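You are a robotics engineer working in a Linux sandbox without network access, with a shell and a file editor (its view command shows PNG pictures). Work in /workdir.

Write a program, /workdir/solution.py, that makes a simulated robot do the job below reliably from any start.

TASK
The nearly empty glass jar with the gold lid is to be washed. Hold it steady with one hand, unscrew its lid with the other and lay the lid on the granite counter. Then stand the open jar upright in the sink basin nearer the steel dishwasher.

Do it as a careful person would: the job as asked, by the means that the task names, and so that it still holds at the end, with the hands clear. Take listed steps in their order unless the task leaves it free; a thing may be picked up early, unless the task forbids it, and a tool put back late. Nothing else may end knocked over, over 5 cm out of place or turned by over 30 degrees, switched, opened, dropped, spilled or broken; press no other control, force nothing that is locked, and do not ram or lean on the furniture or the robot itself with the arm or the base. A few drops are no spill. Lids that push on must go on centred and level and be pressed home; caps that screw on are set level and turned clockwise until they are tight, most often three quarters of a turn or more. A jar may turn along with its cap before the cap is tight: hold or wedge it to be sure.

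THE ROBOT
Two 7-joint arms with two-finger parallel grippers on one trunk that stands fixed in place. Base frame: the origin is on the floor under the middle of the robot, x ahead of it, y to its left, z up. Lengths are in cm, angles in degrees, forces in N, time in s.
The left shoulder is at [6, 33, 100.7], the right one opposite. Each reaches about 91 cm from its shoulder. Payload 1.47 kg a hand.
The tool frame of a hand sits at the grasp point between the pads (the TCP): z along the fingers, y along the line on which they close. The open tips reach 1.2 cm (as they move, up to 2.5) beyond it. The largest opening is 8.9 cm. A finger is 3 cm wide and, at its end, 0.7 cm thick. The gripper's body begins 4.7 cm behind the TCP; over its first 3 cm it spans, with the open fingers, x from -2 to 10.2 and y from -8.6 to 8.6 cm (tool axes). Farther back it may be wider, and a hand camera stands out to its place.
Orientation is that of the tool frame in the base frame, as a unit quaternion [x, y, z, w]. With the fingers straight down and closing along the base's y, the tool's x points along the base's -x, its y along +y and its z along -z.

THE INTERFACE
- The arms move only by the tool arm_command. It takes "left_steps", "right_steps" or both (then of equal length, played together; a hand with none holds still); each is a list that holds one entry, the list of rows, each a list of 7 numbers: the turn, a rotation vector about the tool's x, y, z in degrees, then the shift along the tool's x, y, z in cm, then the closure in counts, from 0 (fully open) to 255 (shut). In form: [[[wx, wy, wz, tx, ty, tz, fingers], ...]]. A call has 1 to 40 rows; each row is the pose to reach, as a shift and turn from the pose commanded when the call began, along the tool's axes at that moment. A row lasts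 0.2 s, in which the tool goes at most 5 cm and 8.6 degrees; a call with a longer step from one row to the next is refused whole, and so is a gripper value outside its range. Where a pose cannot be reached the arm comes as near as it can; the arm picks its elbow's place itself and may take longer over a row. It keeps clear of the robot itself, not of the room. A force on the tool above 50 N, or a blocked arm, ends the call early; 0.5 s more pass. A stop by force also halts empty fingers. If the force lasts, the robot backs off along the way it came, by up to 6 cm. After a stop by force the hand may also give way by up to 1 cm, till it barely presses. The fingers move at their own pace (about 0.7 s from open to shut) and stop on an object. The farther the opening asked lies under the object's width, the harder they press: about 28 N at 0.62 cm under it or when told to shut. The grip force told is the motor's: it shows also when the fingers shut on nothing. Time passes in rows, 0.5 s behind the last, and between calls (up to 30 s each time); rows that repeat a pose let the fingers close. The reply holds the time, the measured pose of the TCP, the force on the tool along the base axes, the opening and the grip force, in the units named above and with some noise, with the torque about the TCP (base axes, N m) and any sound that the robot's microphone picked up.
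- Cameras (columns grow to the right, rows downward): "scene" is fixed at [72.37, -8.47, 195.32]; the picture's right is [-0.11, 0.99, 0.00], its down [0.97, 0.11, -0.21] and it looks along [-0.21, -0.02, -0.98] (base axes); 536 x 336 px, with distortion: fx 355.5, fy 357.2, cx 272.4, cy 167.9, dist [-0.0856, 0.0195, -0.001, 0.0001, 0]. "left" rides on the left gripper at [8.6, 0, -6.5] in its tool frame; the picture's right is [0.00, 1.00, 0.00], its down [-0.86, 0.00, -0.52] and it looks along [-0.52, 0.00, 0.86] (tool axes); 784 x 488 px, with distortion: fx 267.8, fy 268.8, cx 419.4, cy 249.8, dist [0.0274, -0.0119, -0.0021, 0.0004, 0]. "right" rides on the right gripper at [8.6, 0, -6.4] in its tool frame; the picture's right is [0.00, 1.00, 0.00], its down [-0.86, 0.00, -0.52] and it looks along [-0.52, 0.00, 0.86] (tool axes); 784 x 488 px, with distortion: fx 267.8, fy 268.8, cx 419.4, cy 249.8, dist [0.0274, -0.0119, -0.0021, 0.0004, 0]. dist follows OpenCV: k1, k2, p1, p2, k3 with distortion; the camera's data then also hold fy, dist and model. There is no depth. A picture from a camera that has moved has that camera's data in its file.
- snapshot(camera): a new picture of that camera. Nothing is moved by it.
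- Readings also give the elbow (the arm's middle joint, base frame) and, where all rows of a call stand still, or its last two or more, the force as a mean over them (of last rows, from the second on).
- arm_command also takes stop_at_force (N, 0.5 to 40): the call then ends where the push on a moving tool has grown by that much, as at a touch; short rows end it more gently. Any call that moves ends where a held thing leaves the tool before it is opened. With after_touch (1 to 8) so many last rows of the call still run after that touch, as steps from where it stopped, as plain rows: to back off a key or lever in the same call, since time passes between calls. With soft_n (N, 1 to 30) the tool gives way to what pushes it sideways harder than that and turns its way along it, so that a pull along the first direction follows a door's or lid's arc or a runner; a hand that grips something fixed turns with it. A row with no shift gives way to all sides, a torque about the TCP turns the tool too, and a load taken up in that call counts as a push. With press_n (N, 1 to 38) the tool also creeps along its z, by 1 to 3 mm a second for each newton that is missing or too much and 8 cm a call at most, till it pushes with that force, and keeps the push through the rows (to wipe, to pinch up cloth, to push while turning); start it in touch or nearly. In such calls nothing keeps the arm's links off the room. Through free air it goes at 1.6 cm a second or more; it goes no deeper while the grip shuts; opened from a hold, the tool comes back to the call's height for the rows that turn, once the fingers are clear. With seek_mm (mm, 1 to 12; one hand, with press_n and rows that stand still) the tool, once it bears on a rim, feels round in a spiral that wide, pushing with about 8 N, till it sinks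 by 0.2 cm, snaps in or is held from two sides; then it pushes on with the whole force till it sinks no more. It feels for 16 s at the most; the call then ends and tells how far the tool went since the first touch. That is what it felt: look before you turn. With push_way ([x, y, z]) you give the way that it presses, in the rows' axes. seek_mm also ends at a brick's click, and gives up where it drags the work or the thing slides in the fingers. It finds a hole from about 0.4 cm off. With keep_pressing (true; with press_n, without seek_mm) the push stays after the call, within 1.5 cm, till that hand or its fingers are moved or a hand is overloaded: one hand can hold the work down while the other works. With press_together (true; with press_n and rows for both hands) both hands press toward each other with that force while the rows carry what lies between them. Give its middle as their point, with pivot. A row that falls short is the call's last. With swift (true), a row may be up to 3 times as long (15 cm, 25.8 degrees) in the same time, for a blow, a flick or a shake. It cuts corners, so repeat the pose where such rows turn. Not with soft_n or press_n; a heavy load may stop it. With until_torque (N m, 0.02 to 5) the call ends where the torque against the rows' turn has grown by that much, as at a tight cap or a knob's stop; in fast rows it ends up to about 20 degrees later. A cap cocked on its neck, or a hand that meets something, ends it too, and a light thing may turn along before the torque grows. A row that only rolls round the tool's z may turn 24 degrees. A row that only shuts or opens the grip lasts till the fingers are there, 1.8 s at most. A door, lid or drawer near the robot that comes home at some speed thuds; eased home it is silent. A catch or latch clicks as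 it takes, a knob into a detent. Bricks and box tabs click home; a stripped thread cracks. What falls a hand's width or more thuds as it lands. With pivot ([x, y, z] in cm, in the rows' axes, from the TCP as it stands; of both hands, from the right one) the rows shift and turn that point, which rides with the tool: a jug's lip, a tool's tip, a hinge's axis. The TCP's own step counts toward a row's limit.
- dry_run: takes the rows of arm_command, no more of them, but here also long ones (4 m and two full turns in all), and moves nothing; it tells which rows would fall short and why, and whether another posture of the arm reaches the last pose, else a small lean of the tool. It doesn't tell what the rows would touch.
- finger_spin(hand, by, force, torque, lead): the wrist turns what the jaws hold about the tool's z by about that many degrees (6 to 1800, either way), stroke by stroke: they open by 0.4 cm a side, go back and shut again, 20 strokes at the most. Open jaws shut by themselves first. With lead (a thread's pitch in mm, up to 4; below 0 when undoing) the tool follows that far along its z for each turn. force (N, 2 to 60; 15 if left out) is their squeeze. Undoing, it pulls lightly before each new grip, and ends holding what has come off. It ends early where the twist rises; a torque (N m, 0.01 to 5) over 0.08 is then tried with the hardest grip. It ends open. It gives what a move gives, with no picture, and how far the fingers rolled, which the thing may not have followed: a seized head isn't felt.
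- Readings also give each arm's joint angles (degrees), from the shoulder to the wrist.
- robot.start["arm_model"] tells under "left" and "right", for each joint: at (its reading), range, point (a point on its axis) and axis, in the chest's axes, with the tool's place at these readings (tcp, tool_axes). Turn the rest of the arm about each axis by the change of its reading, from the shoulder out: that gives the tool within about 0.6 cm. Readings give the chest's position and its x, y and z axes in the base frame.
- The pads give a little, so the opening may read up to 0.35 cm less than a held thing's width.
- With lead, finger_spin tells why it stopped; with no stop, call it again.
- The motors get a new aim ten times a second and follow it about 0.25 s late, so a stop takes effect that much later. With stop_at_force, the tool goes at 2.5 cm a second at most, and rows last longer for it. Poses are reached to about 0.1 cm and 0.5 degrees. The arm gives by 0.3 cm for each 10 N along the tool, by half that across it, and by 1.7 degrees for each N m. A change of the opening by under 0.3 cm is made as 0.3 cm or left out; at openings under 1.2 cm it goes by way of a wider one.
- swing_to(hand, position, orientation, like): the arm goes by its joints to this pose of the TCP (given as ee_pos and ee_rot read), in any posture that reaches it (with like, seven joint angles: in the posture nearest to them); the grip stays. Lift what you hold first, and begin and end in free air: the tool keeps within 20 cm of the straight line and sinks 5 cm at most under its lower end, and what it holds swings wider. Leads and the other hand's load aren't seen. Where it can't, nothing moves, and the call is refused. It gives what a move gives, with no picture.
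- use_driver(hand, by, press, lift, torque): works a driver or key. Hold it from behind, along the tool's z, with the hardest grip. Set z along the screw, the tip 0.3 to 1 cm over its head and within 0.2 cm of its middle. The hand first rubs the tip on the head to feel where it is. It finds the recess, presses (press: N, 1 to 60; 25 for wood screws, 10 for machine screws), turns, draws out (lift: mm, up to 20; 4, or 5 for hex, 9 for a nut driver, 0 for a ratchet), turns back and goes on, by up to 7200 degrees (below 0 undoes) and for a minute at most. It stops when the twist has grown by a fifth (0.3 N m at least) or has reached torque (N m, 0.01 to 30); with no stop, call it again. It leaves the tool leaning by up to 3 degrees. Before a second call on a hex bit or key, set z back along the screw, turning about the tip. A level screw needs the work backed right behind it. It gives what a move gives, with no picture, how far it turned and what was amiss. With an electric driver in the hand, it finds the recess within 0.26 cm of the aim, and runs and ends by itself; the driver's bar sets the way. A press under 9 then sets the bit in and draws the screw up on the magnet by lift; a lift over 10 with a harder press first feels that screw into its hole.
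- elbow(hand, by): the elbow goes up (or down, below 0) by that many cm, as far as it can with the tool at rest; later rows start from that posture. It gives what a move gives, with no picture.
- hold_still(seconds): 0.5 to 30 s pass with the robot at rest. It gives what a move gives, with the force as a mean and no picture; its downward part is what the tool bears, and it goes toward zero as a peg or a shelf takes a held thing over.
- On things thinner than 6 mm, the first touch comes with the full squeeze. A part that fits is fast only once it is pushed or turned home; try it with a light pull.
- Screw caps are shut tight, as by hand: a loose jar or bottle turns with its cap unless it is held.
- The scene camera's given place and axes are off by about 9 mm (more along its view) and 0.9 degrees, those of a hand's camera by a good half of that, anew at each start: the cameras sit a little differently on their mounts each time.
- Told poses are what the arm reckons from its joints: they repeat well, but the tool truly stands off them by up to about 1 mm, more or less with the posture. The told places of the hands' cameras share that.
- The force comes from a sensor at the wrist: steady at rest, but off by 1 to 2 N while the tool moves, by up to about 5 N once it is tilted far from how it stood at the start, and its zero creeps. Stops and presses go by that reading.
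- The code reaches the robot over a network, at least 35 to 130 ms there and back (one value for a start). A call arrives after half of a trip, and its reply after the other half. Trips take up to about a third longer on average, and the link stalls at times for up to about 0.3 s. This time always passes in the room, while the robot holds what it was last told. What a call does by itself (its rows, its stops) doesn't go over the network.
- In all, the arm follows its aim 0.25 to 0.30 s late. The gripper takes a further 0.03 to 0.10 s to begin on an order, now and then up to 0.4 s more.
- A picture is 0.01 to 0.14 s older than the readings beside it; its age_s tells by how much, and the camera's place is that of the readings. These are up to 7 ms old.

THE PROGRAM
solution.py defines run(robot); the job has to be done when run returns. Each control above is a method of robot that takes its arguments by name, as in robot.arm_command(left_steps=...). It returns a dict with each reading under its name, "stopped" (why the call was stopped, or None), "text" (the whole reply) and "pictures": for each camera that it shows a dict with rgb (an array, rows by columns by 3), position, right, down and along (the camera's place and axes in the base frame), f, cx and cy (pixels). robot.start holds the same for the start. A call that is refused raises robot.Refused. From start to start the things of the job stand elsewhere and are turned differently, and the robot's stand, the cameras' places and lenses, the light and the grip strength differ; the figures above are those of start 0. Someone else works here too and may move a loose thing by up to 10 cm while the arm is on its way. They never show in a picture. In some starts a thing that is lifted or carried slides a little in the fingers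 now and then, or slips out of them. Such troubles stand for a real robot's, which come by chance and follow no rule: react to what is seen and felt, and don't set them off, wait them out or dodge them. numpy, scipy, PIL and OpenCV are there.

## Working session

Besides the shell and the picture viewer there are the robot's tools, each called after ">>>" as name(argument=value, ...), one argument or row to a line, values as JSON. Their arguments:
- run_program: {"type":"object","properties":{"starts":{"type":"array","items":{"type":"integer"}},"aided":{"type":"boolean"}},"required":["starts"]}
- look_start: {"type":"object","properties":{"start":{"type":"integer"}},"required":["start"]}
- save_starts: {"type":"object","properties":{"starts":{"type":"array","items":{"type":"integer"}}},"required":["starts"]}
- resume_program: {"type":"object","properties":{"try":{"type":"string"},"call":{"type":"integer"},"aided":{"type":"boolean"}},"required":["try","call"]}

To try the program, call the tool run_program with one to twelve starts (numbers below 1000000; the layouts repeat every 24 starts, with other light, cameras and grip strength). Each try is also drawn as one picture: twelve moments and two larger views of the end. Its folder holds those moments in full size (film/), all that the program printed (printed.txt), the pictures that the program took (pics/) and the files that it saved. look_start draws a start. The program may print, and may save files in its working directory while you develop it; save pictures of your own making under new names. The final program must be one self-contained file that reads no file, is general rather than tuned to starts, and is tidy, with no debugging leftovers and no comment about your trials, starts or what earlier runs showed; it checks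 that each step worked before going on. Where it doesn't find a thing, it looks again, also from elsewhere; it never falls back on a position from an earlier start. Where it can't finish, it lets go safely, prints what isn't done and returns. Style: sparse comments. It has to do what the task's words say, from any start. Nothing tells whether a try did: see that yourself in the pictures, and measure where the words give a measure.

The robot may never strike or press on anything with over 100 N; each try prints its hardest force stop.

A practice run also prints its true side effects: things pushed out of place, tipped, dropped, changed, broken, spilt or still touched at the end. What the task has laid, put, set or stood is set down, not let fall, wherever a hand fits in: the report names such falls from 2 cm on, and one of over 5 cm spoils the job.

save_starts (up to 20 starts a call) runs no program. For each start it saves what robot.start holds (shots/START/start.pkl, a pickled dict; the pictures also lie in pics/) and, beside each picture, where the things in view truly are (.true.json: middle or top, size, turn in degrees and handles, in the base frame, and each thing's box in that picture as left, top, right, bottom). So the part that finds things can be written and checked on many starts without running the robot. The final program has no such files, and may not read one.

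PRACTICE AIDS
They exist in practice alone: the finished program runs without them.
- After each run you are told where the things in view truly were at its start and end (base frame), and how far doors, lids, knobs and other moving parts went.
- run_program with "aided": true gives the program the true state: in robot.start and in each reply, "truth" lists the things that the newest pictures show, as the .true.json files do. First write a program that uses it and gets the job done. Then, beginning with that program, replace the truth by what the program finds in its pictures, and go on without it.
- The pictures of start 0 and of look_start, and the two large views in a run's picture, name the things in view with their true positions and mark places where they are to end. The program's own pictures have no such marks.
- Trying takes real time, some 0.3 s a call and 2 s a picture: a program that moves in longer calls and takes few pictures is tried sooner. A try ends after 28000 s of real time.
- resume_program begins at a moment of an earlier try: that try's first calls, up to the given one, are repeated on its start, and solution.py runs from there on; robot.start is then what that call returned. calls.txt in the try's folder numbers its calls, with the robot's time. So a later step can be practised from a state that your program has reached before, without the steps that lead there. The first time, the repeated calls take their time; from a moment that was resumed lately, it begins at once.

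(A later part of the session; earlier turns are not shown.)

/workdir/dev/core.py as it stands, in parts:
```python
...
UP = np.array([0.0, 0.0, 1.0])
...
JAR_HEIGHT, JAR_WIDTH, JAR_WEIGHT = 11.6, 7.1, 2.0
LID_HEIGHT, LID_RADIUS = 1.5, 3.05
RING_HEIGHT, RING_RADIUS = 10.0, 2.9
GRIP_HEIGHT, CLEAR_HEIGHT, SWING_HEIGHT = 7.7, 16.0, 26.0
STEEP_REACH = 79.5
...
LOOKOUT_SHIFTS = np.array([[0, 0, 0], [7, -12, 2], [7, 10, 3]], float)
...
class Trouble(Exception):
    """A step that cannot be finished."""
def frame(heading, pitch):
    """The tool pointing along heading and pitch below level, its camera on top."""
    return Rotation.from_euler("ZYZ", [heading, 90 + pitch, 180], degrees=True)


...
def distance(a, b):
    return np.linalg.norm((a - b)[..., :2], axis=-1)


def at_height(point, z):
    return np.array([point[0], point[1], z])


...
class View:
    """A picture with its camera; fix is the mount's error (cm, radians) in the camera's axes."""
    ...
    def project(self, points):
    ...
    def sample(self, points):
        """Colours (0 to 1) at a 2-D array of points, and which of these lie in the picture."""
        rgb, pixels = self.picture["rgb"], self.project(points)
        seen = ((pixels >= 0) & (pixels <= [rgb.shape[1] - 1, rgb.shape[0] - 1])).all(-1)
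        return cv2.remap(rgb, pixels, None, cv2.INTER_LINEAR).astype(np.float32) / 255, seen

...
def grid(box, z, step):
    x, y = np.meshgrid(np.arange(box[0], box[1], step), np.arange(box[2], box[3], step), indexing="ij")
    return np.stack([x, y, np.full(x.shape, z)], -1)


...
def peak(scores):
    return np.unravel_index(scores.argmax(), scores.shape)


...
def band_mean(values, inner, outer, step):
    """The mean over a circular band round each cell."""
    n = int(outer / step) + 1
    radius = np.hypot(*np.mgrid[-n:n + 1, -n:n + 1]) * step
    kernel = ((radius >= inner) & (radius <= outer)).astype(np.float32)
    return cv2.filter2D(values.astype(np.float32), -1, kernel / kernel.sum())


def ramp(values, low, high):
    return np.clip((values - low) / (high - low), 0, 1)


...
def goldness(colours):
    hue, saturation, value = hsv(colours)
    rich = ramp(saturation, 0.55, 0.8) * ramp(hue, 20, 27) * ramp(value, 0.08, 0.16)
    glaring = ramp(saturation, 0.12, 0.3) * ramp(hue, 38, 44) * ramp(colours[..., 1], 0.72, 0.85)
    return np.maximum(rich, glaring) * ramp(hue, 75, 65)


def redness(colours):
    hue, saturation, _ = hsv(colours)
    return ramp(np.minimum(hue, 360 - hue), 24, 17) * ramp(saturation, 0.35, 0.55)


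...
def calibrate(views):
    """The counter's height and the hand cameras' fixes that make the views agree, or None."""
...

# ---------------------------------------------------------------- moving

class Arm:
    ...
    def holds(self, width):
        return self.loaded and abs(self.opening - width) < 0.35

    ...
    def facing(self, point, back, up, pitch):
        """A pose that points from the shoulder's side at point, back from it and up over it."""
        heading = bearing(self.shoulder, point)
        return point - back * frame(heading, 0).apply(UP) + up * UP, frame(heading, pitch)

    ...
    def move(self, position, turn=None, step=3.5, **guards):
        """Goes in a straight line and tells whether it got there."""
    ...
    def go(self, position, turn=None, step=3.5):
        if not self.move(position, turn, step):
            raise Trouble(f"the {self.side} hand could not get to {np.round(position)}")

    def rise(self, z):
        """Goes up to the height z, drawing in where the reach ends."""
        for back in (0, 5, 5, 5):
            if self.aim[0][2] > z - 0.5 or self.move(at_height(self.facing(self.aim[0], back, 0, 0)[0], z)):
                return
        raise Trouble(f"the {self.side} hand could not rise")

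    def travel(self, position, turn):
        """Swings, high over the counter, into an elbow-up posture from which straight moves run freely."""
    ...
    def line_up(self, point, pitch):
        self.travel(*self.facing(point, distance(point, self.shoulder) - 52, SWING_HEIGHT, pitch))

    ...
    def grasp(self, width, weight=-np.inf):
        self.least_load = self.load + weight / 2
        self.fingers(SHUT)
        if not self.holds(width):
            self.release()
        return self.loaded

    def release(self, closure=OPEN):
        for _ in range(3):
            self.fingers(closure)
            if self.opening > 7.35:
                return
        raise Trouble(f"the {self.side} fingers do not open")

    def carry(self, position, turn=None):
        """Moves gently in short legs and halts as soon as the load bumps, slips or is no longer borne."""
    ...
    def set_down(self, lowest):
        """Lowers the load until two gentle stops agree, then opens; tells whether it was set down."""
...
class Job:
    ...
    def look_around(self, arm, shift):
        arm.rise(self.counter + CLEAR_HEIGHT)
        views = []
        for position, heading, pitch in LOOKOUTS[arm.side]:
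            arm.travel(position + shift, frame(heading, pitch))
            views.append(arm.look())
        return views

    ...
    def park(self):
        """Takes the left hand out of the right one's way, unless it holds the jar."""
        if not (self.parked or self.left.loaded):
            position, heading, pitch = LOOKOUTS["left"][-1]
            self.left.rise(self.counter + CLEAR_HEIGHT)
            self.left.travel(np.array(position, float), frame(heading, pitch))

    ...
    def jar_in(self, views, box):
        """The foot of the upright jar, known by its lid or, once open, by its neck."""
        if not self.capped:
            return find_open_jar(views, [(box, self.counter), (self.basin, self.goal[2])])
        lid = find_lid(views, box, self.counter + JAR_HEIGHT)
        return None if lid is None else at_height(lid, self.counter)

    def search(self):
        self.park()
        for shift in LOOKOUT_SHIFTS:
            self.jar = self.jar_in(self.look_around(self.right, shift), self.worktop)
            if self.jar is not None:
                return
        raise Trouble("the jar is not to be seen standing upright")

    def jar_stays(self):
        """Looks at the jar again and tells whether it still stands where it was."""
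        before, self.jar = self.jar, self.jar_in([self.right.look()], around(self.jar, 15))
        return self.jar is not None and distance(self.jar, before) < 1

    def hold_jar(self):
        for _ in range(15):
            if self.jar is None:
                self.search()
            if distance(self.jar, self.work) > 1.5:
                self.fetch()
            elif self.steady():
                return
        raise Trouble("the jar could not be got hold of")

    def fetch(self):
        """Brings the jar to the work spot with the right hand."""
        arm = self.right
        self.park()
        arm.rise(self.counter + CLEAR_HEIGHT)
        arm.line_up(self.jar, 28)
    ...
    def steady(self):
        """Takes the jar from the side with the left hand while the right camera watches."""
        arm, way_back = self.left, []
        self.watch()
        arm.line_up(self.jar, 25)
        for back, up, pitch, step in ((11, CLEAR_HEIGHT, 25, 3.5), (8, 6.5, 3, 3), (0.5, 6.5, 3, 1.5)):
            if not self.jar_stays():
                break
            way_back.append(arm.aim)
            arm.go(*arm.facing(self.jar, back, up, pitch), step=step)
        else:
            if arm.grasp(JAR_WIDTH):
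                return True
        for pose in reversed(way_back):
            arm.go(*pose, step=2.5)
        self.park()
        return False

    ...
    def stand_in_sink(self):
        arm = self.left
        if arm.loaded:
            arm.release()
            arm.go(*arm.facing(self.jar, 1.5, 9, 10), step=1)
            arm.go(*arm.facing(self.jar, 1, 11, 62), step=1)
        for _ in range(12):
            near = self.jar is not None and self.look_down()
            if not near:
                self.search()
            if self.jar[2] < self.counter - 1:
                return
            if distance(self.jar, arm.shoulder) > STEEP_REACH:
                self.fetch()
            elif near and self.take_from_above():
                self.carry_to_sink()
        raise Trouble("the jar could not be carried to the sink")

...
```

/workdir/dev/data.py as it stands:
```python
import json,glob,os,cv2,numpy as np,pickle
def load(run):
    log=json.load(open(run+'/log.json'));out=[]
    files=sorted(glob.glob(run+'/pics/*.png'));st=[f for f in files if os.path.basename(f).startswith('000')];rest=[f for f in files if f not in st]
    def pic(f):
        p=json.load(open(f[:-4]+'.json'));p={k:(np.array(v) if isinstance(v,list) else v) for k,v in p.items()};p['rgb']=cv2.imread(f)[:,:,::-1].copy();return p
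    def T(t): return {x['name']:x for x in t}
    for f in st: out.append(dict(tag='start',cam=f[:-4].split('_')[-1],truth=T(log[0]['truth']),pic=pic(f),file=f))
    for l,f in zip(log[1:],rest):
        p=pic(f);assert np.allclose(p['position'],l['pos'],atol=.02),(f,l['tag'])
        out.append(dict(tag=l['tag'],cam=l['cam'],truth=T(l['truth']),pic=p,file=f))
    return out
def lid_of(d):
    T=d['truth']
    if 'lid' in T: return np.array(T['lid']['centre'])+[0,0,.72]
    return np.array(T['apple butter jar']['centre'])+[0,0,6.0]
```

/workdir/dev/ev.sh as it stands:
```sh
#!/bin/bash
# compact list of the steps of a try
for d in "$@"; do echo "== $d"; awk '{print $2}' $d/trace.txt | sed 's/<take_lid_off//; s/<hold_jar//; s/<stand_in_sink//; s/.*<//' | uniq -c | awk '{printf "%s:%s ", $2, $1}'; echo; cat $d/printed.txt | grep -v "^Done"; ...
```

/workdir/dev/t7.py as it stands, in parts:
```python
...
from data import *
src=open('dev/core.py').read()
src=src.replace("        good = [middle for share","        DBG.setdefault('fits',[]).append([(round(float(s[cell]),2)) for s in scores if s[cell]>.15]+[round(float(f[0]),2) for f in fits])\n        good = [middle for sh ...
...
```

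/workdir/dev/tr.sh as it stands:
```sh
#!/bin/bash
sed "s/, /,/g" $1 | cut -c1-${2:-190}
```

View /workdir/dev/m.png

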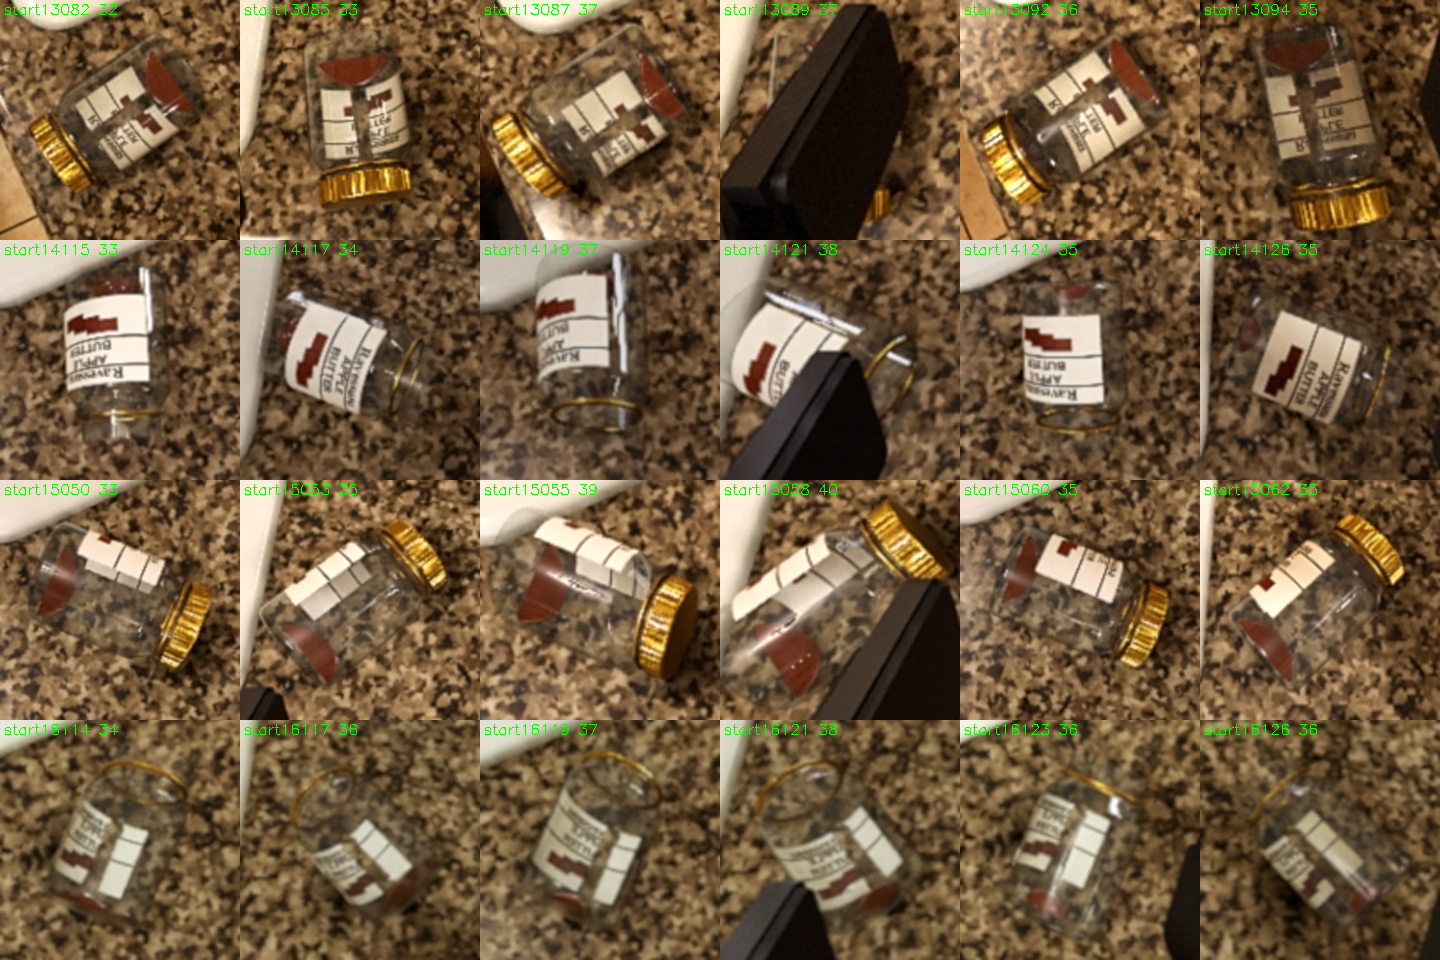

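```bash
cd /workdir && cat > dev/t8.py <<'E'
import sys,time;sys.path.insert(0,'dev')
from data import *;from core import *
np.set_printoptions(precision=2,suppress=True,linewidth=220)
def find_lying(views, box, counter, capped):
    step, arc = 0.15, np.radians(np.arange(10, 180, 20))
    plane = grid(box, counter + JAR_WIDTH / 2, step)
    def layer(measure, up):
        return np.mean([measure(view.sample(plane + UP * up)[0]) for view in views], axis=0)
    def moved(values, heading, along, across):
        return np.roll(values, -np.round(frame(heading, 0).apply([0, across, along])[:2] / step).astype(int), (0, 1))
    golds = [layer(goldness, RING_RADIUS * np.sin(angle)) for angle in arc]
    residue = ramp(band_mean(layer(redness, 0), 0, 1.2, step), 0.02, 0.15)
    neck, gap = (10.85, 1.7) if capped else (RING_HEIGHT, 0.6)
    res=[]
    for heading in range(-180, 180, 5):
        below, ring, above = (np.mean([moved(gold, heading, neck + off - 6.5, RING_RADIUS * np.cos(angle)) for gold, angle in zip(golds, arc)], axis=0) for off in (-gap, 0, gap))
        scores = (ring - (below + above) / 2) * moved(residue, heading, -6, 0)
        res.append((scores.max(), plane[peak(scores)], heading))
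    return max(res, key=lambda r:r[0])
for run in sys.argv[1:]:
    D=load(run)
    sv=[d for d in D if (d['tag']=='start' and d['cam']!='scene') or d['tag'].endswith('survey')]
    z,fx=calibrate([View(d['cam'],d['pic']) for d in sv])
    L=[d for d in D if d['cam']=='right' and ((d['truth'].get('apple butter jar') or {}).get('tilt') or 0)>60]
    j=L[0]['truth']['apple butter jar']; c=np.array(j['centre']); lid=L[0]['truth'].get('lid'); capped=lid is not None and lid['centre'][2]>94
    hd=j['yaw']
    print(run,'capped',capped,'true',c,'yaw',hd)
    for sub in (L[:2],L[2:4],L[4:6],L[:6],L[6:8]):
        if not sub: continue
        vs=[View('right',d['pic'],fx['right']) for d in sub]; t=time.time()
        s,p,h=find_lying(vs,(47,85,-60,0),z,capped); t=time.time()-t
        s2=find_lying(vs,(47,85,-70,c[1]-9),z,capped)[0]
        print('   n',len(sub),'score %.2f false %.2f'%(s,s2),'err',(p-0.85*frame(h,0).apply(UP)-c)[:2],'heading',h,'%.1fs'%t)
E
python3 dev/t8.py runs/017_start41 runs/019_start1{3,4,5,6}
```

```text
runs/017_start41 capped False true [ 69.6 -22.   95.1] yaw -124.0
   n 2 score 0.68 false 0.34 err [-0.5   0.14] heading -35 0.4s
   n 2 score 0.46 false 0.32 err [-0.5  -0.01] heading -35 0.4s
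   n 2 score 0.63 false 0.35 err [-0.35  0.29] heading -35 0.4s
   n 6 score 0.54 false 0.11 err [-0.35  0.29] heading -35 0.8s
runs/019_start13 capped True true [ 60.  -23.8  95.1] yaw -81.0
   n 2 score 0.85 false 0.40 err [0.12 0.77] heading -165 0.4s
   n 2 score 0.55 false 0.60 err [ 0.45 -1.1 ] heading -180 0.4s
   n 2 score 0.76 false 0.49 err [0.42 0.62] heading -165 0.4s
   n 6 score 0.68 false 0.20 err [ 0.29 -0.05] heading -170 0.7s
runs/019_start14 capped False true [ 64.9 -22.8  95.1] yaw 158.0
   n 2 score 0.53 false 0.30 err [-0.21  0.2 ] heading -110 0.4s
   n 2 score 0.36 false 0.35 err [-11.23  -3.08] heading -165 0.4s
   n 2 score 0.53 false 0.27 err [0.16 0.17] heading -115 0.4s
   n 6 score 0.42 false 0.10 err [0.31 0.02] heading -115 0.7s
   n 2 score 0.57 false 0.19 err [0.31 0.02] heading -115 0.4s
runs/019_start15 capped True true [ 64.6 -18.8  95.1] yaw -139.0
   n 2 score 0.80 false 0.37 err [0.06 0.6 ] heading -55 0.4s
   n 2 score 0.71 false 0.31 err [-0.49 -1.33] heading -30 0.3s
   n 2 score 0.65 false 0.41 err [-0.3  0.1] heading -50 0.3s
   n 6 score 0.59 false 0.10 err [-0.65 -0.1 ] heading -45 0.6s
   n 2 score 0.66 false 0.25 err [-0.3  0.1] heading -50 0.4s
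runs/019_start16 capped False true [ 68.8 -25.   95.1] yaw 132.0
   n 2 score 0.37 false 0.17 err [-0.1 -0.3] heading 40 0.3s
   n 2 score 0.38 false 0.22 err [-15.26   0.1 ] heading -170 0.4s
   n 2 score 0.40 false 0.21 err [-0.25 -0.15] heading 40 0.4s
   n 6 score 0.34 false 0.06 err [-0.25 -0.15] heading 40 0.6s
   n 1 score 0.49 false 0.32 err [-15.7  21.7] heading -180 0.3s
```

```bash
cd /workdir && python3 - <<'E'
s=open('dev/core.py').read()
def rep(a,b):
    global s
    assert s.count(a)==1,(s.count(a),a)
    s=s.replace(a,b)
def between(a,b,new):
    global s
    i=s.index(a); j=s.index(b,i) if b else len(s)
    s=s[:i]+new+s[j:]
rep("""# ---------------------------------------------------------------- moving
""",'''def find_fallen_jar(views, box, counter, capped):
    """The place to grip the jar lying on the counter, and the heading of its mouth, or None."""
    step, arc, best, found = 0.15, np.radians(np.arange(10, 180, 20)), 0.25, None
    plane = grid(box, counter + JAR_WIDTH / 2, step)

    def layer(measure, up):
        return np.mean([measure(view.sample(plane + UP * up)[0]) for view in views], axis=0)

    def at(values, heading, along, across):
        offset = frame(heading, 0).apply([0, across, along - HOLD_HEIGHT])[:2]
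        return np.roll(values, -np.round(offset / step).astype(int), (0, 1))

    golds = [(layer(goldness, RING_RADIUS * np.sin(angle)), RING_RADIUS * np.cos(angle)) for angle in arc]
    residue = ramp(band_mean(layer(redness, 0), 0, 1.2, step), 0.02, 0.15)
    neck, gap = (JAR_HEIGHT - LID_HEIGHT / 2, 1.7) if capped else (RING_HEIGHT, 0.6)
    for heading in range(-180, 180, 5):
        below, ring, above = (np.mean([at(gold, heading, neck + off, across) for gold, across in golds], axis=0)
                              for off in (-gap, 0, gap))
        scores = (ring - (below + above) / 2) * at(residue, heading, 0.5, 0)
        if scores.max() > best:
            best, found = scores.max(), (plane[peak(scores)], heading)
    return found


# ---------------------------------------------------------------- moving
''')
rep("GRIP_HEIGHT, CLEAR_HEIGHT, SWING_HEIGHT = 7.7, 16.0, 26.0","HOLD_HEIGHT, GRIP_HEIGHT, CLEAR_HEIGHT, SWING_HEIGHT = 6.5, 7.7, 16.0, 26.0")
rep("(8, 6.5, 3, 3), (0.5, 6.5, 3, 1.5))","(8, HOLD_HEIGHT, 3, 3), (0.5, HOLD_HEIGHT, 3, 1.5))")
between("    def search(self):","    def jar_stays(",'''    def search(self):
        self.park()
        views = []
        for shift in LOOKOUT_SHIFTS:
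            views += self.look_around(self.right, shift)
            self.jar = self.jar_in(views[-2:], self.worktop)
            if self.jar is not None:
                return
        fallen = find_fallen_jar(views, self.worktop, self.counter, self.capped)
        if fallen is None:
            raise Trouble("the jar is not to be seen")
        self.stand_up(*fallen)

    def stand_up(self, grip, heading):
        """Picks the fallen jar up from above and turns it upright over the work spot."""
        arm = self.right
        above = arm.facing(at_height(grip, self.counter), distance(grip, arm.shoulder) - 50, SWING_HEIGHT, 0)[0]
        arm.travel(above, frame(heading, 93))
        arm.go(grip + UP * 7)
        arm.move(grip + UP * 0.3, step=0.5, stop_at_force=6)
        if arm.grasp(JAR_WIDTH) and arm.carry(arm.aim[0] + UP * 3):
            if arm.move(*arm.facing(self.work, 0, 9, 93), step=2) and arm.holds(JAR_WIDTH):
                arm.move(*arm.facing(self.work, 0, 9, 3))
        arm.set_down(self.counter + 2)
        arm.go(arm.facing(arm.aim[0], 2, 8, 0)[0], step=2)
        self.jar = self.work

''')
rep("""        for _ in range(12):
            near""","""        for _ in range(20):
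            near""")
rep("""        for _ in range(15):
            if self.jar is None:""","""        for _ in range(20):
            if self.jar is None:""")
open('dev/core.py','w').write(s)
E
cat > dev/lay.py <<'E'

_survey, _stand = Job.survey, Job.stand_in_sink
def lay(job, rng):
    arm = job.right
    for _ in range(3):
        arm.rise(job.counter + 16)
        arm.line_up(job.jar, 28)
        arm.go(*arm.facing(job.jar, 7, 14, 20))
        job.jar_stays()
        arm.go(*arm.facing(job.jar, 5, 7, 10))
        arm.go(*arm.facing(job.jar, 0, 6.5, 10), step=1.5)
        arm.grasp(JAR_WIDTH, JAR_WEIGHT)
        if arm.carry(*arm.facing(job.jar, 0, 10, 10)): break
        arm.set_down(job.counter + 2)
    arm.go(*arm.facing(job.jar, 0, 10, 100))
    psi = rng.uniform(-160, 160)
    P = job.work + [rng.uniform(2, 9), rng.uniform(-1, 1), 8]
    print('lay', psi, P)
    arm.move(P, frame(psi, 100), step=2)
    arm.set_down(job.counter + 2)
    arm.rise(job.counter + 16)
S = {}
def survey(job):
    _survey(job)
    S['rng'] = rng = np.random.default_rng(int(job.jar[0] * 100))
    S['todo'] = rng.random() > 0.3
    if not S['todo']:
        while distance(job.jar, job.work) > 1.5: job.fetch()
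        lay(job, rng)
def stand(job):
    if S['todo']:
        S['todo'] = False
        job.left.release()
        job.left.go(*job.left.facing(job.jar, 8, 7, 3))
        job.park()
        lay(job, S['rng'])
    _stand(job)
Job.survey, Job.stand_in_sink = survey, stand
E
cat dev/core.py dev/lay.py dev/wrap.py > solution.py
```

```text
(no output)
```

>>> run_program(
  starts=[17,18,19,20,22],
  aided=true,
)

```text
start 17: the program ran to its end; ended at 335 s after 200 calls; force stops 0; side effects: none; picture: runs/020_start17/film.png
truly, at the start (base frame, cm): apple butter jar middle [85.4, -24.4, 97.1], turned -41.0 degrees; disposer sink top [81.7, 7.5, 74.5], turned 0.0 degrees
truly, at the end (base frame, cm): apple butter jar middle [75.5, -0.6, 80.1], turned -13.0 degrees; disposer sink top [81.7, 7.5, 74.5], turned 0.0 degrees; lid middle [64.5, -38.4, 92.2], turned -75.0 degrees; yellow rag middle [72.4, 27.4, 91.5], its own corners [[64.3, 24.6, 88.4], [79.8, 24.4, 88.1], [80.4, 30.3, 89.6], [64.8, 30.6, 89.4]], 47% lying open; loofah scrubber middle [84.0, 27.6, 93.8]
truly, parts that move: hand soap pump slides from 0 (shut) to 13 (open) mm: -0 at the start, -0 to -0 on the way, -0 at the end; spray bottle trigger turns from 0 (shut) to 20 (open) degrees: -0 at the start, -0 to -0 on the way, -0 at the end; dish foam pump slides from 0 (shut) to 11 (open) mm: -0 at the start, -0 to -0 on the way, -0 at the end; disposer plate turns from 0 (shut) to 360 (open) degrees: 0 at the start, 0 to 0 on the way, 0 at the end; faucet spout turns from -45 (shut) to 45 (open) degrees: 33 at the start, 33 to 33 on the way, 33 at the end
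lay -149.35398069935704 [ 64.09541313 -24.2742757   99.64038384]
Letting go: the jar is not to be seen.
Letting go: the jar is not to be seen.
Letting go: the jar is not to be seen.
Not done: standing the open jar in the basin nearer the dishwasher.

start 18: the program ran to its end; ended at 360 s after 217 calls; force stops 0; side effects: none; picture: runs/020_start18/film.png
truly, at the start (base frame, cm): apple butter jar middle [68.8, -27.0, 97.1], turned 50.0 degrees; disposer sink top [81.7, 12.5, 74.5], turned 0.0 degrees; lid middle [68.8, -27.0, 102.4], turned 50.0 degrees
truly, at the end (base frame, cm): apple butter jar middle [76.1, 4.5, 80.1], turned 83.0 degrees; disposer sink top [81.7, 12.5, 74.5], turned 0.0 degrees; lid middle [64.7, -33.7, 92.2], turned 21.0 degrees; yellow rag middle [72.4, 32.4, 91.5], its own corners [[64.3, 29.6, 88.4], [79.8, 29.4, 88.1], [80.4, 35.3, 89.6], [64.8, 35.6, 89.4]], 47% lying open; loofah scrubber middle [84.0, 32.6, 93.8]
truly, parts that move: disposer plate turns from 0 (shut) to 360 (open) degrees: 0 at the start, 0 to 0 on the way, 0 at the end; faucet spout turns from -45 (shut) to 45 (open) degrees: 33 at the start, 33 to 33 on the way, 33 at the end
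lay 51.358908998764434 [ 62.52964681 -18.55219485  99.2423183 ]
Letting go: the jar is not to be seen.
Letting go: the jar is not to be seen.
Letting go: the jar is not to be seen.
Not done: standing the open jar in the basin nearer the dishwasher.

start 19: the program ran to its end; ended at 333 s after 215 calls; force stops 0; side effects: apple butter jar tipped; picture: runs/020_start19/film.png
truly, at the start (base frame, cm): apple butter jar middle [87.8, -25.2, 97.1], turned 20.0 degrees; disposer sink top [81.7, 17.5, 74.5], turned 0.0 degrees
truly, at the end (base frame, cm): apple butter jar middle [58.9, -13.7, 95.1], turned 105.0 degrees; disposer sink top [81.7, 17.5, 74.5], turned 0.0 degrees; lid middle [64.1, -28.8, 92.2], turned -8.0 degrees; yellow rag middle [72.4, 37.4, 91.5], its own corners [[64.3, 34.6, 88.4], [79.8, 34.4, 88.1], [80.4, 40.3, 89.6], [64.8, 40.6, 89.4]], 47% lying open
truly, parts that move: hand soap pump slides from 0 (shut) to 13 (open) mm: -0 at the start, -0 to -0 on the way, -0 at the end; spray bottle trigger turns from 0 (shut) to 20 (open) degrees: -0 at the start, -0 to -0 on the way, -0 at the end
lay 33.14746915705234 [ 64.68942081 -13.89501802  99.38733844]
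Letting go: the jar is not to be seen.
Letting go: the jar is not to be seen.
Letting go: the jar is not to be seen.
Not done: standing the open jar in the basin nearer the dishwasher.

start 20: the program ran to its end; ended at 290 s after 167 calls; force stops 0; side effects: none; picture: runs/020_start20/film.png
truly, at the start (base frame, cm): apple butter jar middle [84.3, -25.9, 97.1], turned -38.0 degrees; disposer sink top [81.7, 17.5, 74.5], turned 0.0 degrees
truly, at the end (base frame, cm): apple butter jar middle [76.0, 9.9, 80.1], turned -2.0 degrees; disposer sink top [81.7, 17.5, 74.5], turned 0.0 degrees; lid middle [64.3, -27.8, 92.2], turned -68.0 degrees; yellow rag middle [72.4, 37.4, 91.5], its own corners [[64.3, 34.6, 88.4], [79.8, 34.4, 88.1], [80.4, 40.3, 89.6], [64.8, 40.6, 89.4]], 47% lying open; loofah scrubber middle [84.0, 37.6, 93.8]; squeezed lemon half middle [104.7, -1.8, 94.3], turned -50.0 degrees; faucet spout middle [102.4, 36.5, 100.8], turned to 33.0 degrees (shut -45.0, open 45.0); paper towel roll middle [110.3, -14.2, 106.7], turned 0.0 degrees
truly, parts that move: hand soap pump slides from 0 (shut) to 13 (open) mm: -0 at the start, -0 to -0 on the way, -0 at the end; disposer plate turns from 0 (shut) to 360 (open) degrees: 0 at the start, 0 to 0 on the way, 0 at the end; faucet spout turns from -45 (shut) to 45 (open) degrees: 33 at the start, 33 to 33 on the way, 33 at the end; faucet lever turns from 0 (shut) to 28 (open) degrees: -0 at the start, -0 to -0 on the way, -0 at the end
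lay 59.2878400315611 [ 65.44418466 -13.76104583  99.32691965]
Done: the lid lies on the counter and the open jar stands in the basin.

start 22: the program ran to its end; ended at 321 s after 185 calls; force stops 0; side effects: none; picture: runs/020_start22/film.png
truly, at the start (base frame, cm): apple butter jar middle [80.1, -28.5, 97.1], turned -49.0 degrees; disposer sink top [81.7, 7.5, 74.5], turned 0.0 degrees
truly, at the end (base frame, cm): apple butter jar middle [76.0, -0.4, 80.1], turned -10.0 degrees; disposer sink top [81.7, 7.5, 74.5], turned 0.0 degrees; lid middle [63.5, -38.3, 92.2], turned -84.0 degrees; yellow rag middle [72.4, 27.4, 91.5], its own corners [[64.3, 24.6, 88.4], [79.8, 24.4, 88.1], [80.4, 30.3, 89.6], [64.8, 30.6, 89.4]], 47% lying open; loofah scrubber middle [84.0, 27.6, 93.8]
truly, parts that move: hand soap pump slides from 0 (shut) to 13 (open) mm: -0 at the start, -0 to -0 on the way, -0 at the end; spray bottle trigger turns from 0 (shut) to 20 (open) degrees: -0 at the start, -0 to -0 on the way, -0 at the end; disposer plate turns from 0 (shut) to 360 (open) degrees: 0 at the start, 0 to 0 on the way, 0 at the end; faucet spout turns from -45 (shut) to 45 (open) degrees: 33 at the start, 33 to 33 on the way, 33 at the end; faucet lever turns from 0 (shut) to 28 (open) degrees: -0 at the start, -0 to -0 on the way, -0 at the end
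lay 32.37224968282217 [ 60.03791532 -23.62808387  99.42835346]
Done: the lid lies on the counter and the open jar stands in the basin.
```

```bash
cd /workdir && bash dev/ev.sh runs/020_* | cut -c1-700; bash dev/tr.sh runs/020_start19/trace.txt 200 | sed 's/ q \[.*//; s/ l\[[^]]*\]//' | grep -E "stand_up| lay|<lay" | grep -v lay_lid | head -50 | cut -c1-130
python3 - <<'E'
import sys; sys.path.insert(0,'dev')
from data import load
import core, numpy as np, cv2
rows=[]
for run in ['runs/020_start17','runs/020_start18','runs/020_start20','runs/020_start22']:
  D=load(run); ims=[]
  for d in D:
    j=d['truth'].get('apple butter jar')
    if j and j['centre'][2]<85:
        v=core.View(d['cam'],d['pic']); u=v.project(np.array(j['centre']))
        dist=np.linalg.norm(v.origin-j['centre']); r=int(268*9/dist)
        im=cv2.copyMakeBorder(d['pic']['rgb'],300,300,300,300,cv2.BORDER_CONSTANT)
        x,y=int(u[0])+300,int(u[1])+300
        if x<0: continue
        c=cv2.resize(im[y-r:y+r,x-r:x+r],(240,240),interpolation=cv2.INTER_CUBIC)[:,:,::-1].copy()
        cv2.putText(c,run[-7:]+d['file'][-13:-4]+' %d'%dist,(3,14),0,.5,(0,255,0),1); ims.append(c)
  ims=(ims+[ims[0]*0]*6)[:6]; rows.append(np.hstack(ims))
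cv2.imwrite('dev/m.png',np.vstack(rows))
E
```

```text
== runs/020_start17
survey:8 fetch:1 survey:1 fetch:1 survey:1 fetch:1 survey:11 fetch:1 survey:2 lay:2 survey:1 lay:1 survey:8 lay:1 survey:1 steady:6 search:22 stand_up:1 search:1 steady:12 look:1 unscrew:18 lay_lid:10 watch:4 look:1 stand:4 look_down:1 stand:1 look_down:1 stand:2 take_from_above:1 carry_to_sink:14 stand:1 look_down:1 stand:1 look_down:1 stand:1 look_down:1 search:15 let_go:4 search:13 let_go:4 search:13 let_go:4 
lay -149.35398069935704 [ 64.09541313 -24.2742757   99.64038384]
Letting go: the jar is not to be seen.
Letting go: the jar is not to be seen.
Letting go: the jar is not to be seen.
Not done: standing the open jar in the basin nearer the dishwasher.
== runs/020_start18
survey:8 fetch:1 survey:1 fetch:1 survey:1 fetch:1 survey:8 fetch:1 survey:2 lay:2 survey:1 lay:1 survey:8 lay:1 survey:1 steady:6 search:23 stand_up:1 search:1 steady:12 look:1 unscrew:18 lay_lid:10 watch:4 look:1 stand:4 look_down:1 stand:2 take_from_above:1 carry_to_sink:4 stand:1 carry_to_sink:3 stand:1 look_down:1 stand:2 take_from_above:1 carry_to_sink:3 stand:1 look_down:1 stand:2 take_from_above:1 carry_to_sink:14 stand:1 look_down:1 stand:1 look_down:1 stand:1 look_down:1 search:15 let_go:4 search:13 let_go:4 search:13 let_go:4 
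lay 51.358908998764434 [ 62.52964681 -18.55219485  99.2423183 ]
Letting go: the jar is not to be seen.
Letting go: the jar is not to be seen.
Letting go: the jar is not to be seen.
Not done: standing the open jar in the basin nearer the dishwasher.
== runs/020_start19
survey:8 fetch:46 steady:11 look:1 unscrew:18 lay_lid:10 watch:4 look:1 stand:5 lay:2 stand:1 lay:1 stand:8 lay:1 stand:2 look_down:4 stand:1 look_down:1 stand:1 look_down:1 stand:1 look_down:1 search:15 let_go:4 search:13 let_go:4 search:19 stand_up:1 search:1 look_down:4 stand:1 look_down:1 stand:1 look_down:1 stand:1 look_down:1 search:15 let_go:4 
lay 33.14746915705234 [ 64.68942081 -13.89501802  99.38733844]
Letting go: the jar is not to be seen.
Letting go: the jar is not to be seen.
Letting go: the jar is not to be seen.
Not done: standing the open jar in the basin nearer the dishwasher.
== runs/020_start20
survey:8 fetch:32 steady:11 look:1 unscrew:18 lay_lid:10 watch:4 look:1 stand:5 lay:2 stand:1 lay:1 stand:8 lay:1 stand:2 look_down:4 stand:1 look_down:1 stand:1 look_down:1 stand:1 look_down:1 search:24 stand_up:1 search:1 look_down:5 stand:1 look_down:1 stand:2 take_from_above:1 carry_to_sink:14 stand:1 look_down:1 
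lay 59.2878400315611 [ 65.44418466 -13.76104583  99.32691965]
== runs/020_start22
survey:8 fetch:18 steady:11 look:1 unscrew:18 lay_lid:10 watch:4 look:1 stand:5 lay:2 stand:1 lay:1 stand:8 lay:1 stand:1 look_down:4 stand:1 look_down:1 stand:1 look_down:1 stand:1 look_down:1 search:24 stand_up:1 search:1 look_down:5 stand:1 look_down:1 stand:2 take_from_above:1 carry_to_sink:3 stand:1 carry_to_sink:3 stand:1 look_down:1 stand:2 take_from_above:1 carry_to_sink:2 stand:1 carry_to_sink:2 stand:1 look_down:1 stand:2 take_from_above:1 carry_to_sink:14 stand:1 look_down:1 stand:1 look_down:1 stand:1 look_down:1 search:7 
lay 32.37224968282217 [ 60.03791532 -23.62808387  99.42835346]
105 travel<line_up<lay r 170.5 [56.4,-30.5,117.4] F [-0.5,0.0,-0.2] 8.87 j[58.6,-14.6,97.1] 
106 travel<line_up<lay r 172.5 [55.1,-16.1,117.4] F [-0.4,0.2,0.2] 8.87 j[58.6,-14.6,97.1] 
107 lay<stand r 174.1 [51.9,-17.2,105.3] F [-0.2,0.2,-0.1] 8.87 j[58.6,-14.6,97.1] 
108 look<jar_stays<lay r j[58.6,-14.6,97.1]
109 lay<stand r 175.7 [53.7,-16.4,98.4] F [-0.4,0.3,0.0] 8.87 j[58.6,-14.6,97.1] 
110 lay<stand r 177.2 [58.5,-14.8,97.9] F [-0.4,0.0,-0.2] 8.87 j[58.6,-14.6,97.1] 
111 grasp<lay<stand r 178.9 [58.5,-14.8,97.9] F [-0.7,0.2,-0.2] 6.97 j[58.7,-14.7,97.2] 
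112 carry<lay<stand r 180.9 [58.5,-14.8,101.4] F [-0.3,0.2,-2.1] 6.97 j[58.7,-14.7,100.7]1 
113 lay<stand r 184.1 [58.5,-14.8,101.4] F [-0.1,0.2,-2.0] 6.97 j[57.8,-15.0,101.2]90 
114 lay<stand r 185.7 [64.7,-13.9,99.4] F [-0.5,0.3,-2.2] 6.97 j[64.1,-14.3,99.1]90 
115 set_down<lay<stand r 190.2 [64.7,-13.9,95.2] F [-0.5,0.2,-2.0] 6.97 j[64.1,-14.3,95.0]90 TOUCH
116 set_down<lay<stand r 191.3 [64.7,-13.9,95.2] F [-0.6,0.1,-2.1] 6.97 j[64.1,-14.3,95.0]90 TOUCH
117 release<set_down<lay r 192.3 [64.7,-13.9,95.2] F [-0.4,0.1,-0.1] 8.87 j[64.2,-14.4,95.1]90 
118 rise<lay<stand r 193.6 [64.6,-13.9,103.6] F [-0.5,0.0,-0.1] 8.87 j[64.2,-14.4,95.1]90  right hand out of reach,approached as f
119 rise<lay<stand r 194.8 [59.9,-15.5,107.4] F [-0.6,0.3,0.2] 8.87 j[64.2,-14.4,95.1]90 
179 travel<stand_up<search r 278.6 [53.6,-17.7,117.4] F [-0.5,0.3,-0.3] 8.87 j[64.2,-14.4,95.1]90 
180 stand_up<search<stand_in_sink r 280.8 [64.6,-14.2,101.9] F [-0.8,0.2,0.0] 8.87 j[64.2,-14.4,95.1]90 
181 stand_up<search<stand_in_sink r 284.1 [64.6,-14.2,95.2] F [-0.8,0.6,0.1] 8.87 j[64.2,-14.4,95.1]90 
182 grasp<stand_up<search r 285.6 [64.6,-14.2,95.2] F [-0.2,0.4,-0.2] 7.07 j[64.2,-14.4,95.0]90 
183 carry<stand_up<search r 287.6 [64.6,-14.2,98.2] F [-0.5,0.1,-2.3] 7.04 j[64.3,-14.4,98.0]90 
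184 stand_up<search<stand_in_sink r 289.9 [58.4,-14.3,101.0] F [-3.2,1.3,7.1] 0.0 j[59.3,-14.6,95.0]90 the held thing left the too
185 release<set_down<stand_up r 291.7 [58.4,-14.3,101.0] F [-0.5,0.1,-0.1] 8.83 j[60.3,-17.8,95.1]90 
186 stand_up<search<stand_in_sink r 293.5 [56.7,-15.2,108.6] F [-0.6,0.3,-0.1] 8.83 j[58.9,-13.7,95.1]90 
```

View /workdir/dev/m.png

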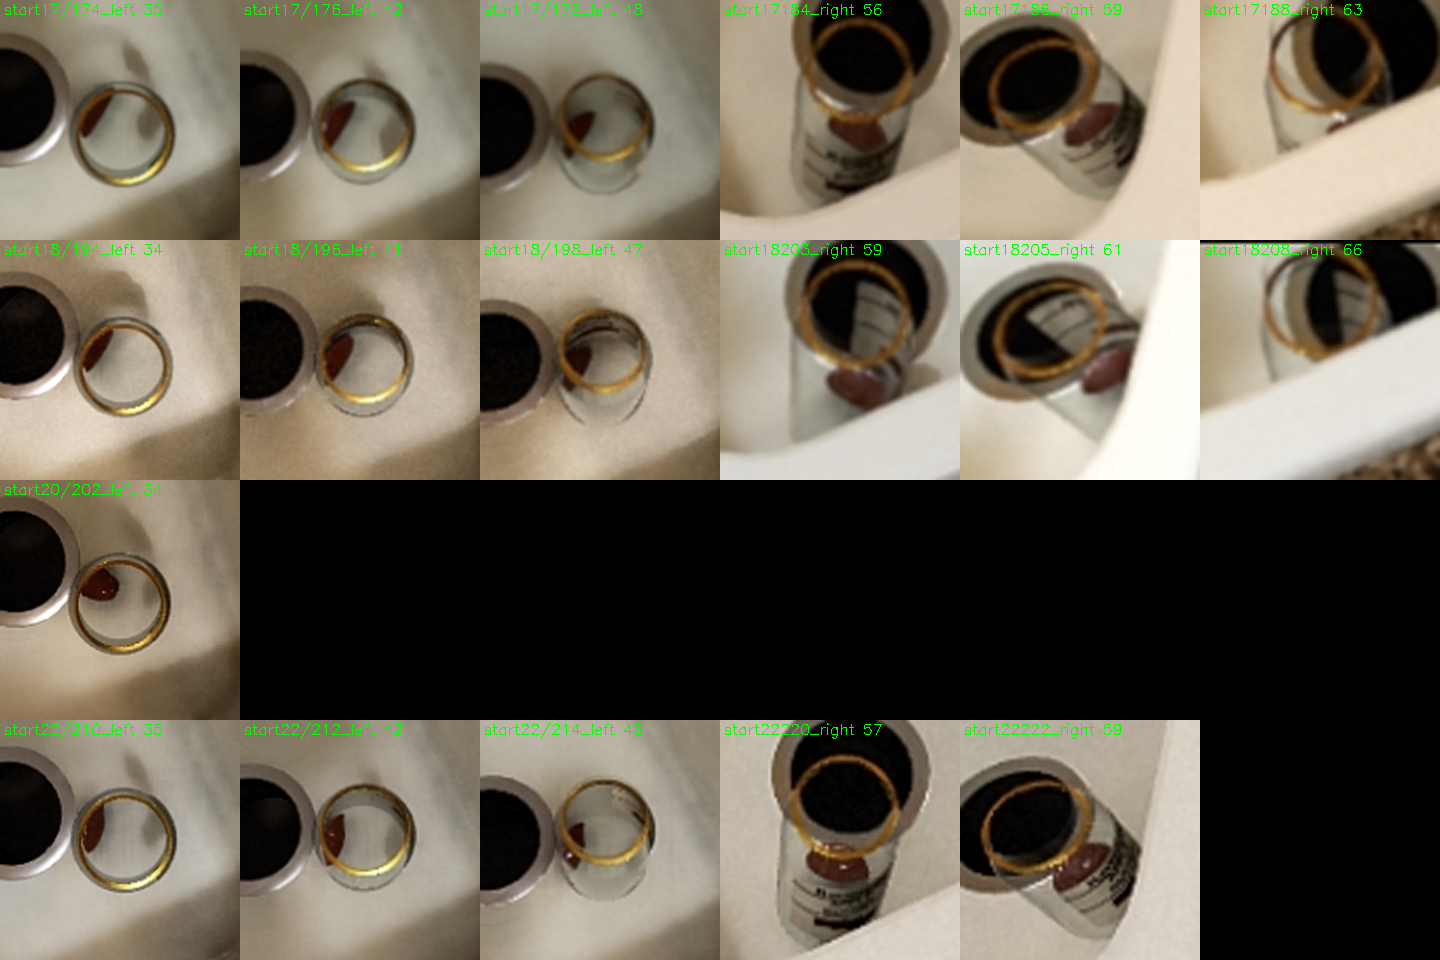

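```bash
cd /workdir && cat > dev/t9.py <<'E'
import sys,time,pickle;sys.path.insert(0,'dev')
from data import *;from core import *
from multiprocessing import Pool
np.set_printoptions(precision=2,suppress=True,linewidth=220)
def terms(view,box,floor):
    step=0.1
    plane = grid(box, floor, step)
    gold = goldness(view.sample(plane + UP * RING_HEIGHT)[0])
    inside, ring, outside = (band_mean(gold, RING_RADIUS + off - 0.15, RING_RADIUS + off + 0.15, step) for off in (-0.7, 0, 0.7))
    red=redness(view.sample(plane + UP)[0])
    return plane,ring-(inside+outside)/2,ring-np.maximum(inside,outside),band_mean(red,0,2.6,step),band_mean(red,0,3.3,step)
def one(run):
    D=load(run)
    sv=[d for d in D if (d['tag']=='start' and d['cam']!='scene') or 'look_around<survey' in d['tag']]
    z,fx=calibrate([View(d['cam'],d['pic']) for d in sv]);out=[]
    ys=[d['truth']['disposer sink']['top'][1] for d in D if 'disposer sink' in d['truth']][0]
    for d in D:
        if not ('look_down' in d['tag'] or 'open_jar' in d['tag'] or 'search' in d['tag']): continue
        j=d['truth'].get('apple butter jar');l=d['truth'].get('lid')
        v=View(d['cam'],d['pic'],fx[d['cam']])
        up=j is not None and (j.get('tilt') or 0)<10 and (l is None or l['centre'][2]<94)
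        tr=None;fa=[]
        for box,fl in (((47,102,ys-98,ys-19),z),((61.5,104,ys-23,ys+19.5),z-17)):
            plane,a,b,r1,r2=terms(v,box,fl)
            near=np.zeros(a.shape,bool)
            if up and abs(j['centre'][2]-5.6-fl)<3:
                near=distance(plane,np.array(j['centre']))<0.8
                k=peak(np.where(near,b,-1)); tr=(a[k],b[k],r1[k],r2[k])
            if up: near=distance(plane,np.array(j['centre']))<2
            fa.append([np.where(near,0,s).max() for s in (a*ramp(r1,.05,.25),b,b*ramp(r2,.01,.06),a*ramp(r2,.01,.06))])
        out.append((run[5:]+' '+d['file'][-13:-4],up,tr,np.max(fa,0)))
    return out
if __name__=='__main__':
    R=sum(Pool(6).map(one,sorted(glob.glob('runs/01[78]_*')+glob.glob('runs/019_start1[46]')+glob.glob('runs/020_*'))),[])
    pickle.dump(R,open('dev/t9.pkl','wb'))
    T=[(n,np.array(t)) for n,u,t,f in R if t]
    for side in ('left','right'):
        A=np.array([t for n,t in T if side in n]); print(side,len(A),'true pct 0,5,25,50\n',np.percentile(A,[0,5,25,50],axis=0))
    for n,t in sorted(T,key=lambda x:x[1][1]*ramp(x[1][3],.01,.06))[:12]: print(n,t)
    F=np.array([f for n,u,t,f in R]); print('false',len(F),'\n',np.percentile(F,[50,90,99,100],axis=0))
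    for n,u,t,f in sorted(R,key=lambda r:-r[3][2])[:8]: print(n,u,f)
E
nproc; time python3 dev/t9.py; sed -i "s/d\['tag'\].endswith('survey')/'look_around<survey' in d['tag']/" dev/t8.py; python3 dev/t8.py runs/020_start{17,18,19,20,22} | grep -E "runs|n 6"
```

```text
2
left 49 true pct 0,5,25,50
 [[0.18 0.18 0.02 0.04]
 [0.25 0.25 0.05 0.07]
 [0.42 0.42 0.13 0.16]
 [0.62 0.56 1.   0.85]]
right 80 true pct 0,5,25,50
 [[ 0.14  0.14 -0.   -0.  ]
 [ 0.18  0.17  0.   -0.  ]
 [ 0.44  0.4   0.05  0.09]
 [ 0.57  0.56  0.52  0.42]]
020_start17 188_right [ 0.38  0.38 -0.   -0.  ]
020_start17 190_right [ 0.5   0.49 -0.   -0.  ]
020_start17 206_right [ 0.39  0.39  0.   -0.  ]
020_start17 209_right [ 0.53  0.52  0.   -0.  ]
020_start17 225_right [ 0.37  0.37  0.   -0.  ]
020_start17 227_right [ 0.54  0.53  0.   -0.  ]
020_start18 208_right [ 0.18  0.17  0.   -0.  ]
020_start18 210_right [ 0.14  0.14 -0.   -0.  ]
020_start18 226_right [ 0.17  0.16 -0.   -0.  ]
020_start18 228_right [ 0.16  0.16  0.   -0.  ]
020_start18 244_right [ 0.2  0.2  0.  -0. ]
020_start18 246_right [0.14 0.14 0.   0.  ]
false 198 
 [[0.06 0.17 0.09 0.12]
 [0.11 0.21 0.16 0.19]
 [0.18 0.25 0.2  0.23]
 [0.19 0.45 0.24 0.26]]
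020_start20 155_right False [0.11 0.25 0.24 0.26]
018_start42 /143_left True [0.08 0.21 0.21 0.22]
017_start40 /091_left True [0.15 0.2  0.2  0.23]
018_start42 /131_left True [0.07 0.24 0.2  0.21]
018_start42 /115_left True [0.08 0.25 0.2  0.22]
020_start17 /150_left True [0.06 0.21 0.2  0.21]
018_start42 /103_left True [0.07 0.23 0.19 0.2 ]
017_start38 /089_left True [0.06 0.19 0.19 0.21]
runs/020_start17 capped True true [ 65.  -24.   95.1] yaw 121.0
   n 6 score 0.67 false 0.21 err [ 0.32 -0.69] heading -155 0.7s
runs/020_start18 capped True true [ 62.2 -18.9  95. ] yaw 142.0
   n 6 score 0.72 false 0.08 err [-0.3  -0.35] heading 50 0.7s
runs/020_start19 capped False true [ 64.2 -14.4  95.1] yaw 122.0
   n 6 score 0.22 false 0.01 err [-0.39 -0.28] heading 30 0.7s
runs/020_start20 capped False true [ 64.9 -14.2  95.1] yaw -30.0
   n 6 score 0.55 false 0.17 err [-0.39 -0.15] heading 55 0.7s
runs/020_start22 capped False true [ 59.5 -24.2  95.1] yaw -57.0
   n 6 score 0.55 false 0.06 err [-0.45 -0.29] heading 35 0.7s
real	0m57.585s
user	1m47.386s
sys	0m5.961s
```

```bash
cd /workdir && python3 - <<'E'
import pickle,numpy as np,sys
sys.path.insert(0,'dev'); from core import ramp
np.set_printoptions(precision=2,suppress=True)
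R=pickle.load(open('dev/t9.pkl','rb'))
T=[(n,np.array(t)) for n,u,t,f in R if t and 'left' in n]
for n,t in sorted(T,key=lambda x:x[1][1]*ramp(x[1][3],.01,.06))[:14]: print(n,t)
E
```

```text
020_start22 /214_left [0.22 0.22 0.02 0.04]
020_start17 /176_left [0.18 0.18 0.07 0.11]
020_start17 /178_left [0.19 0.19 0.05 0.07]
020_start18 /198_left [0.3  0.29 0.02 0.06]
020_start17 /174_left [0.32 0.32 0.05 0.07]
018_start41 /122_left [0.38 0.38 1.   0.83]
020_start18 /194_left [0.39 0.39 0.06 0.09]
020_start22 /212_left [0.39 0.39 0.07 0.09]
020_start22 /210_left [0.4  0.4  0.07 0.11]
018_start11 /121_left [0.4  0.4  1.   0.84]
017_start38 /110_left [0.41 0.41 1.   0.85]
020_start18 /196_left [0.41 0.41 0.07 0.11]
017_start44 /116_left [0.42 0.42 1.   0.88]
017_start43 /126_left [0.42 0.42 1.   0.85]
```

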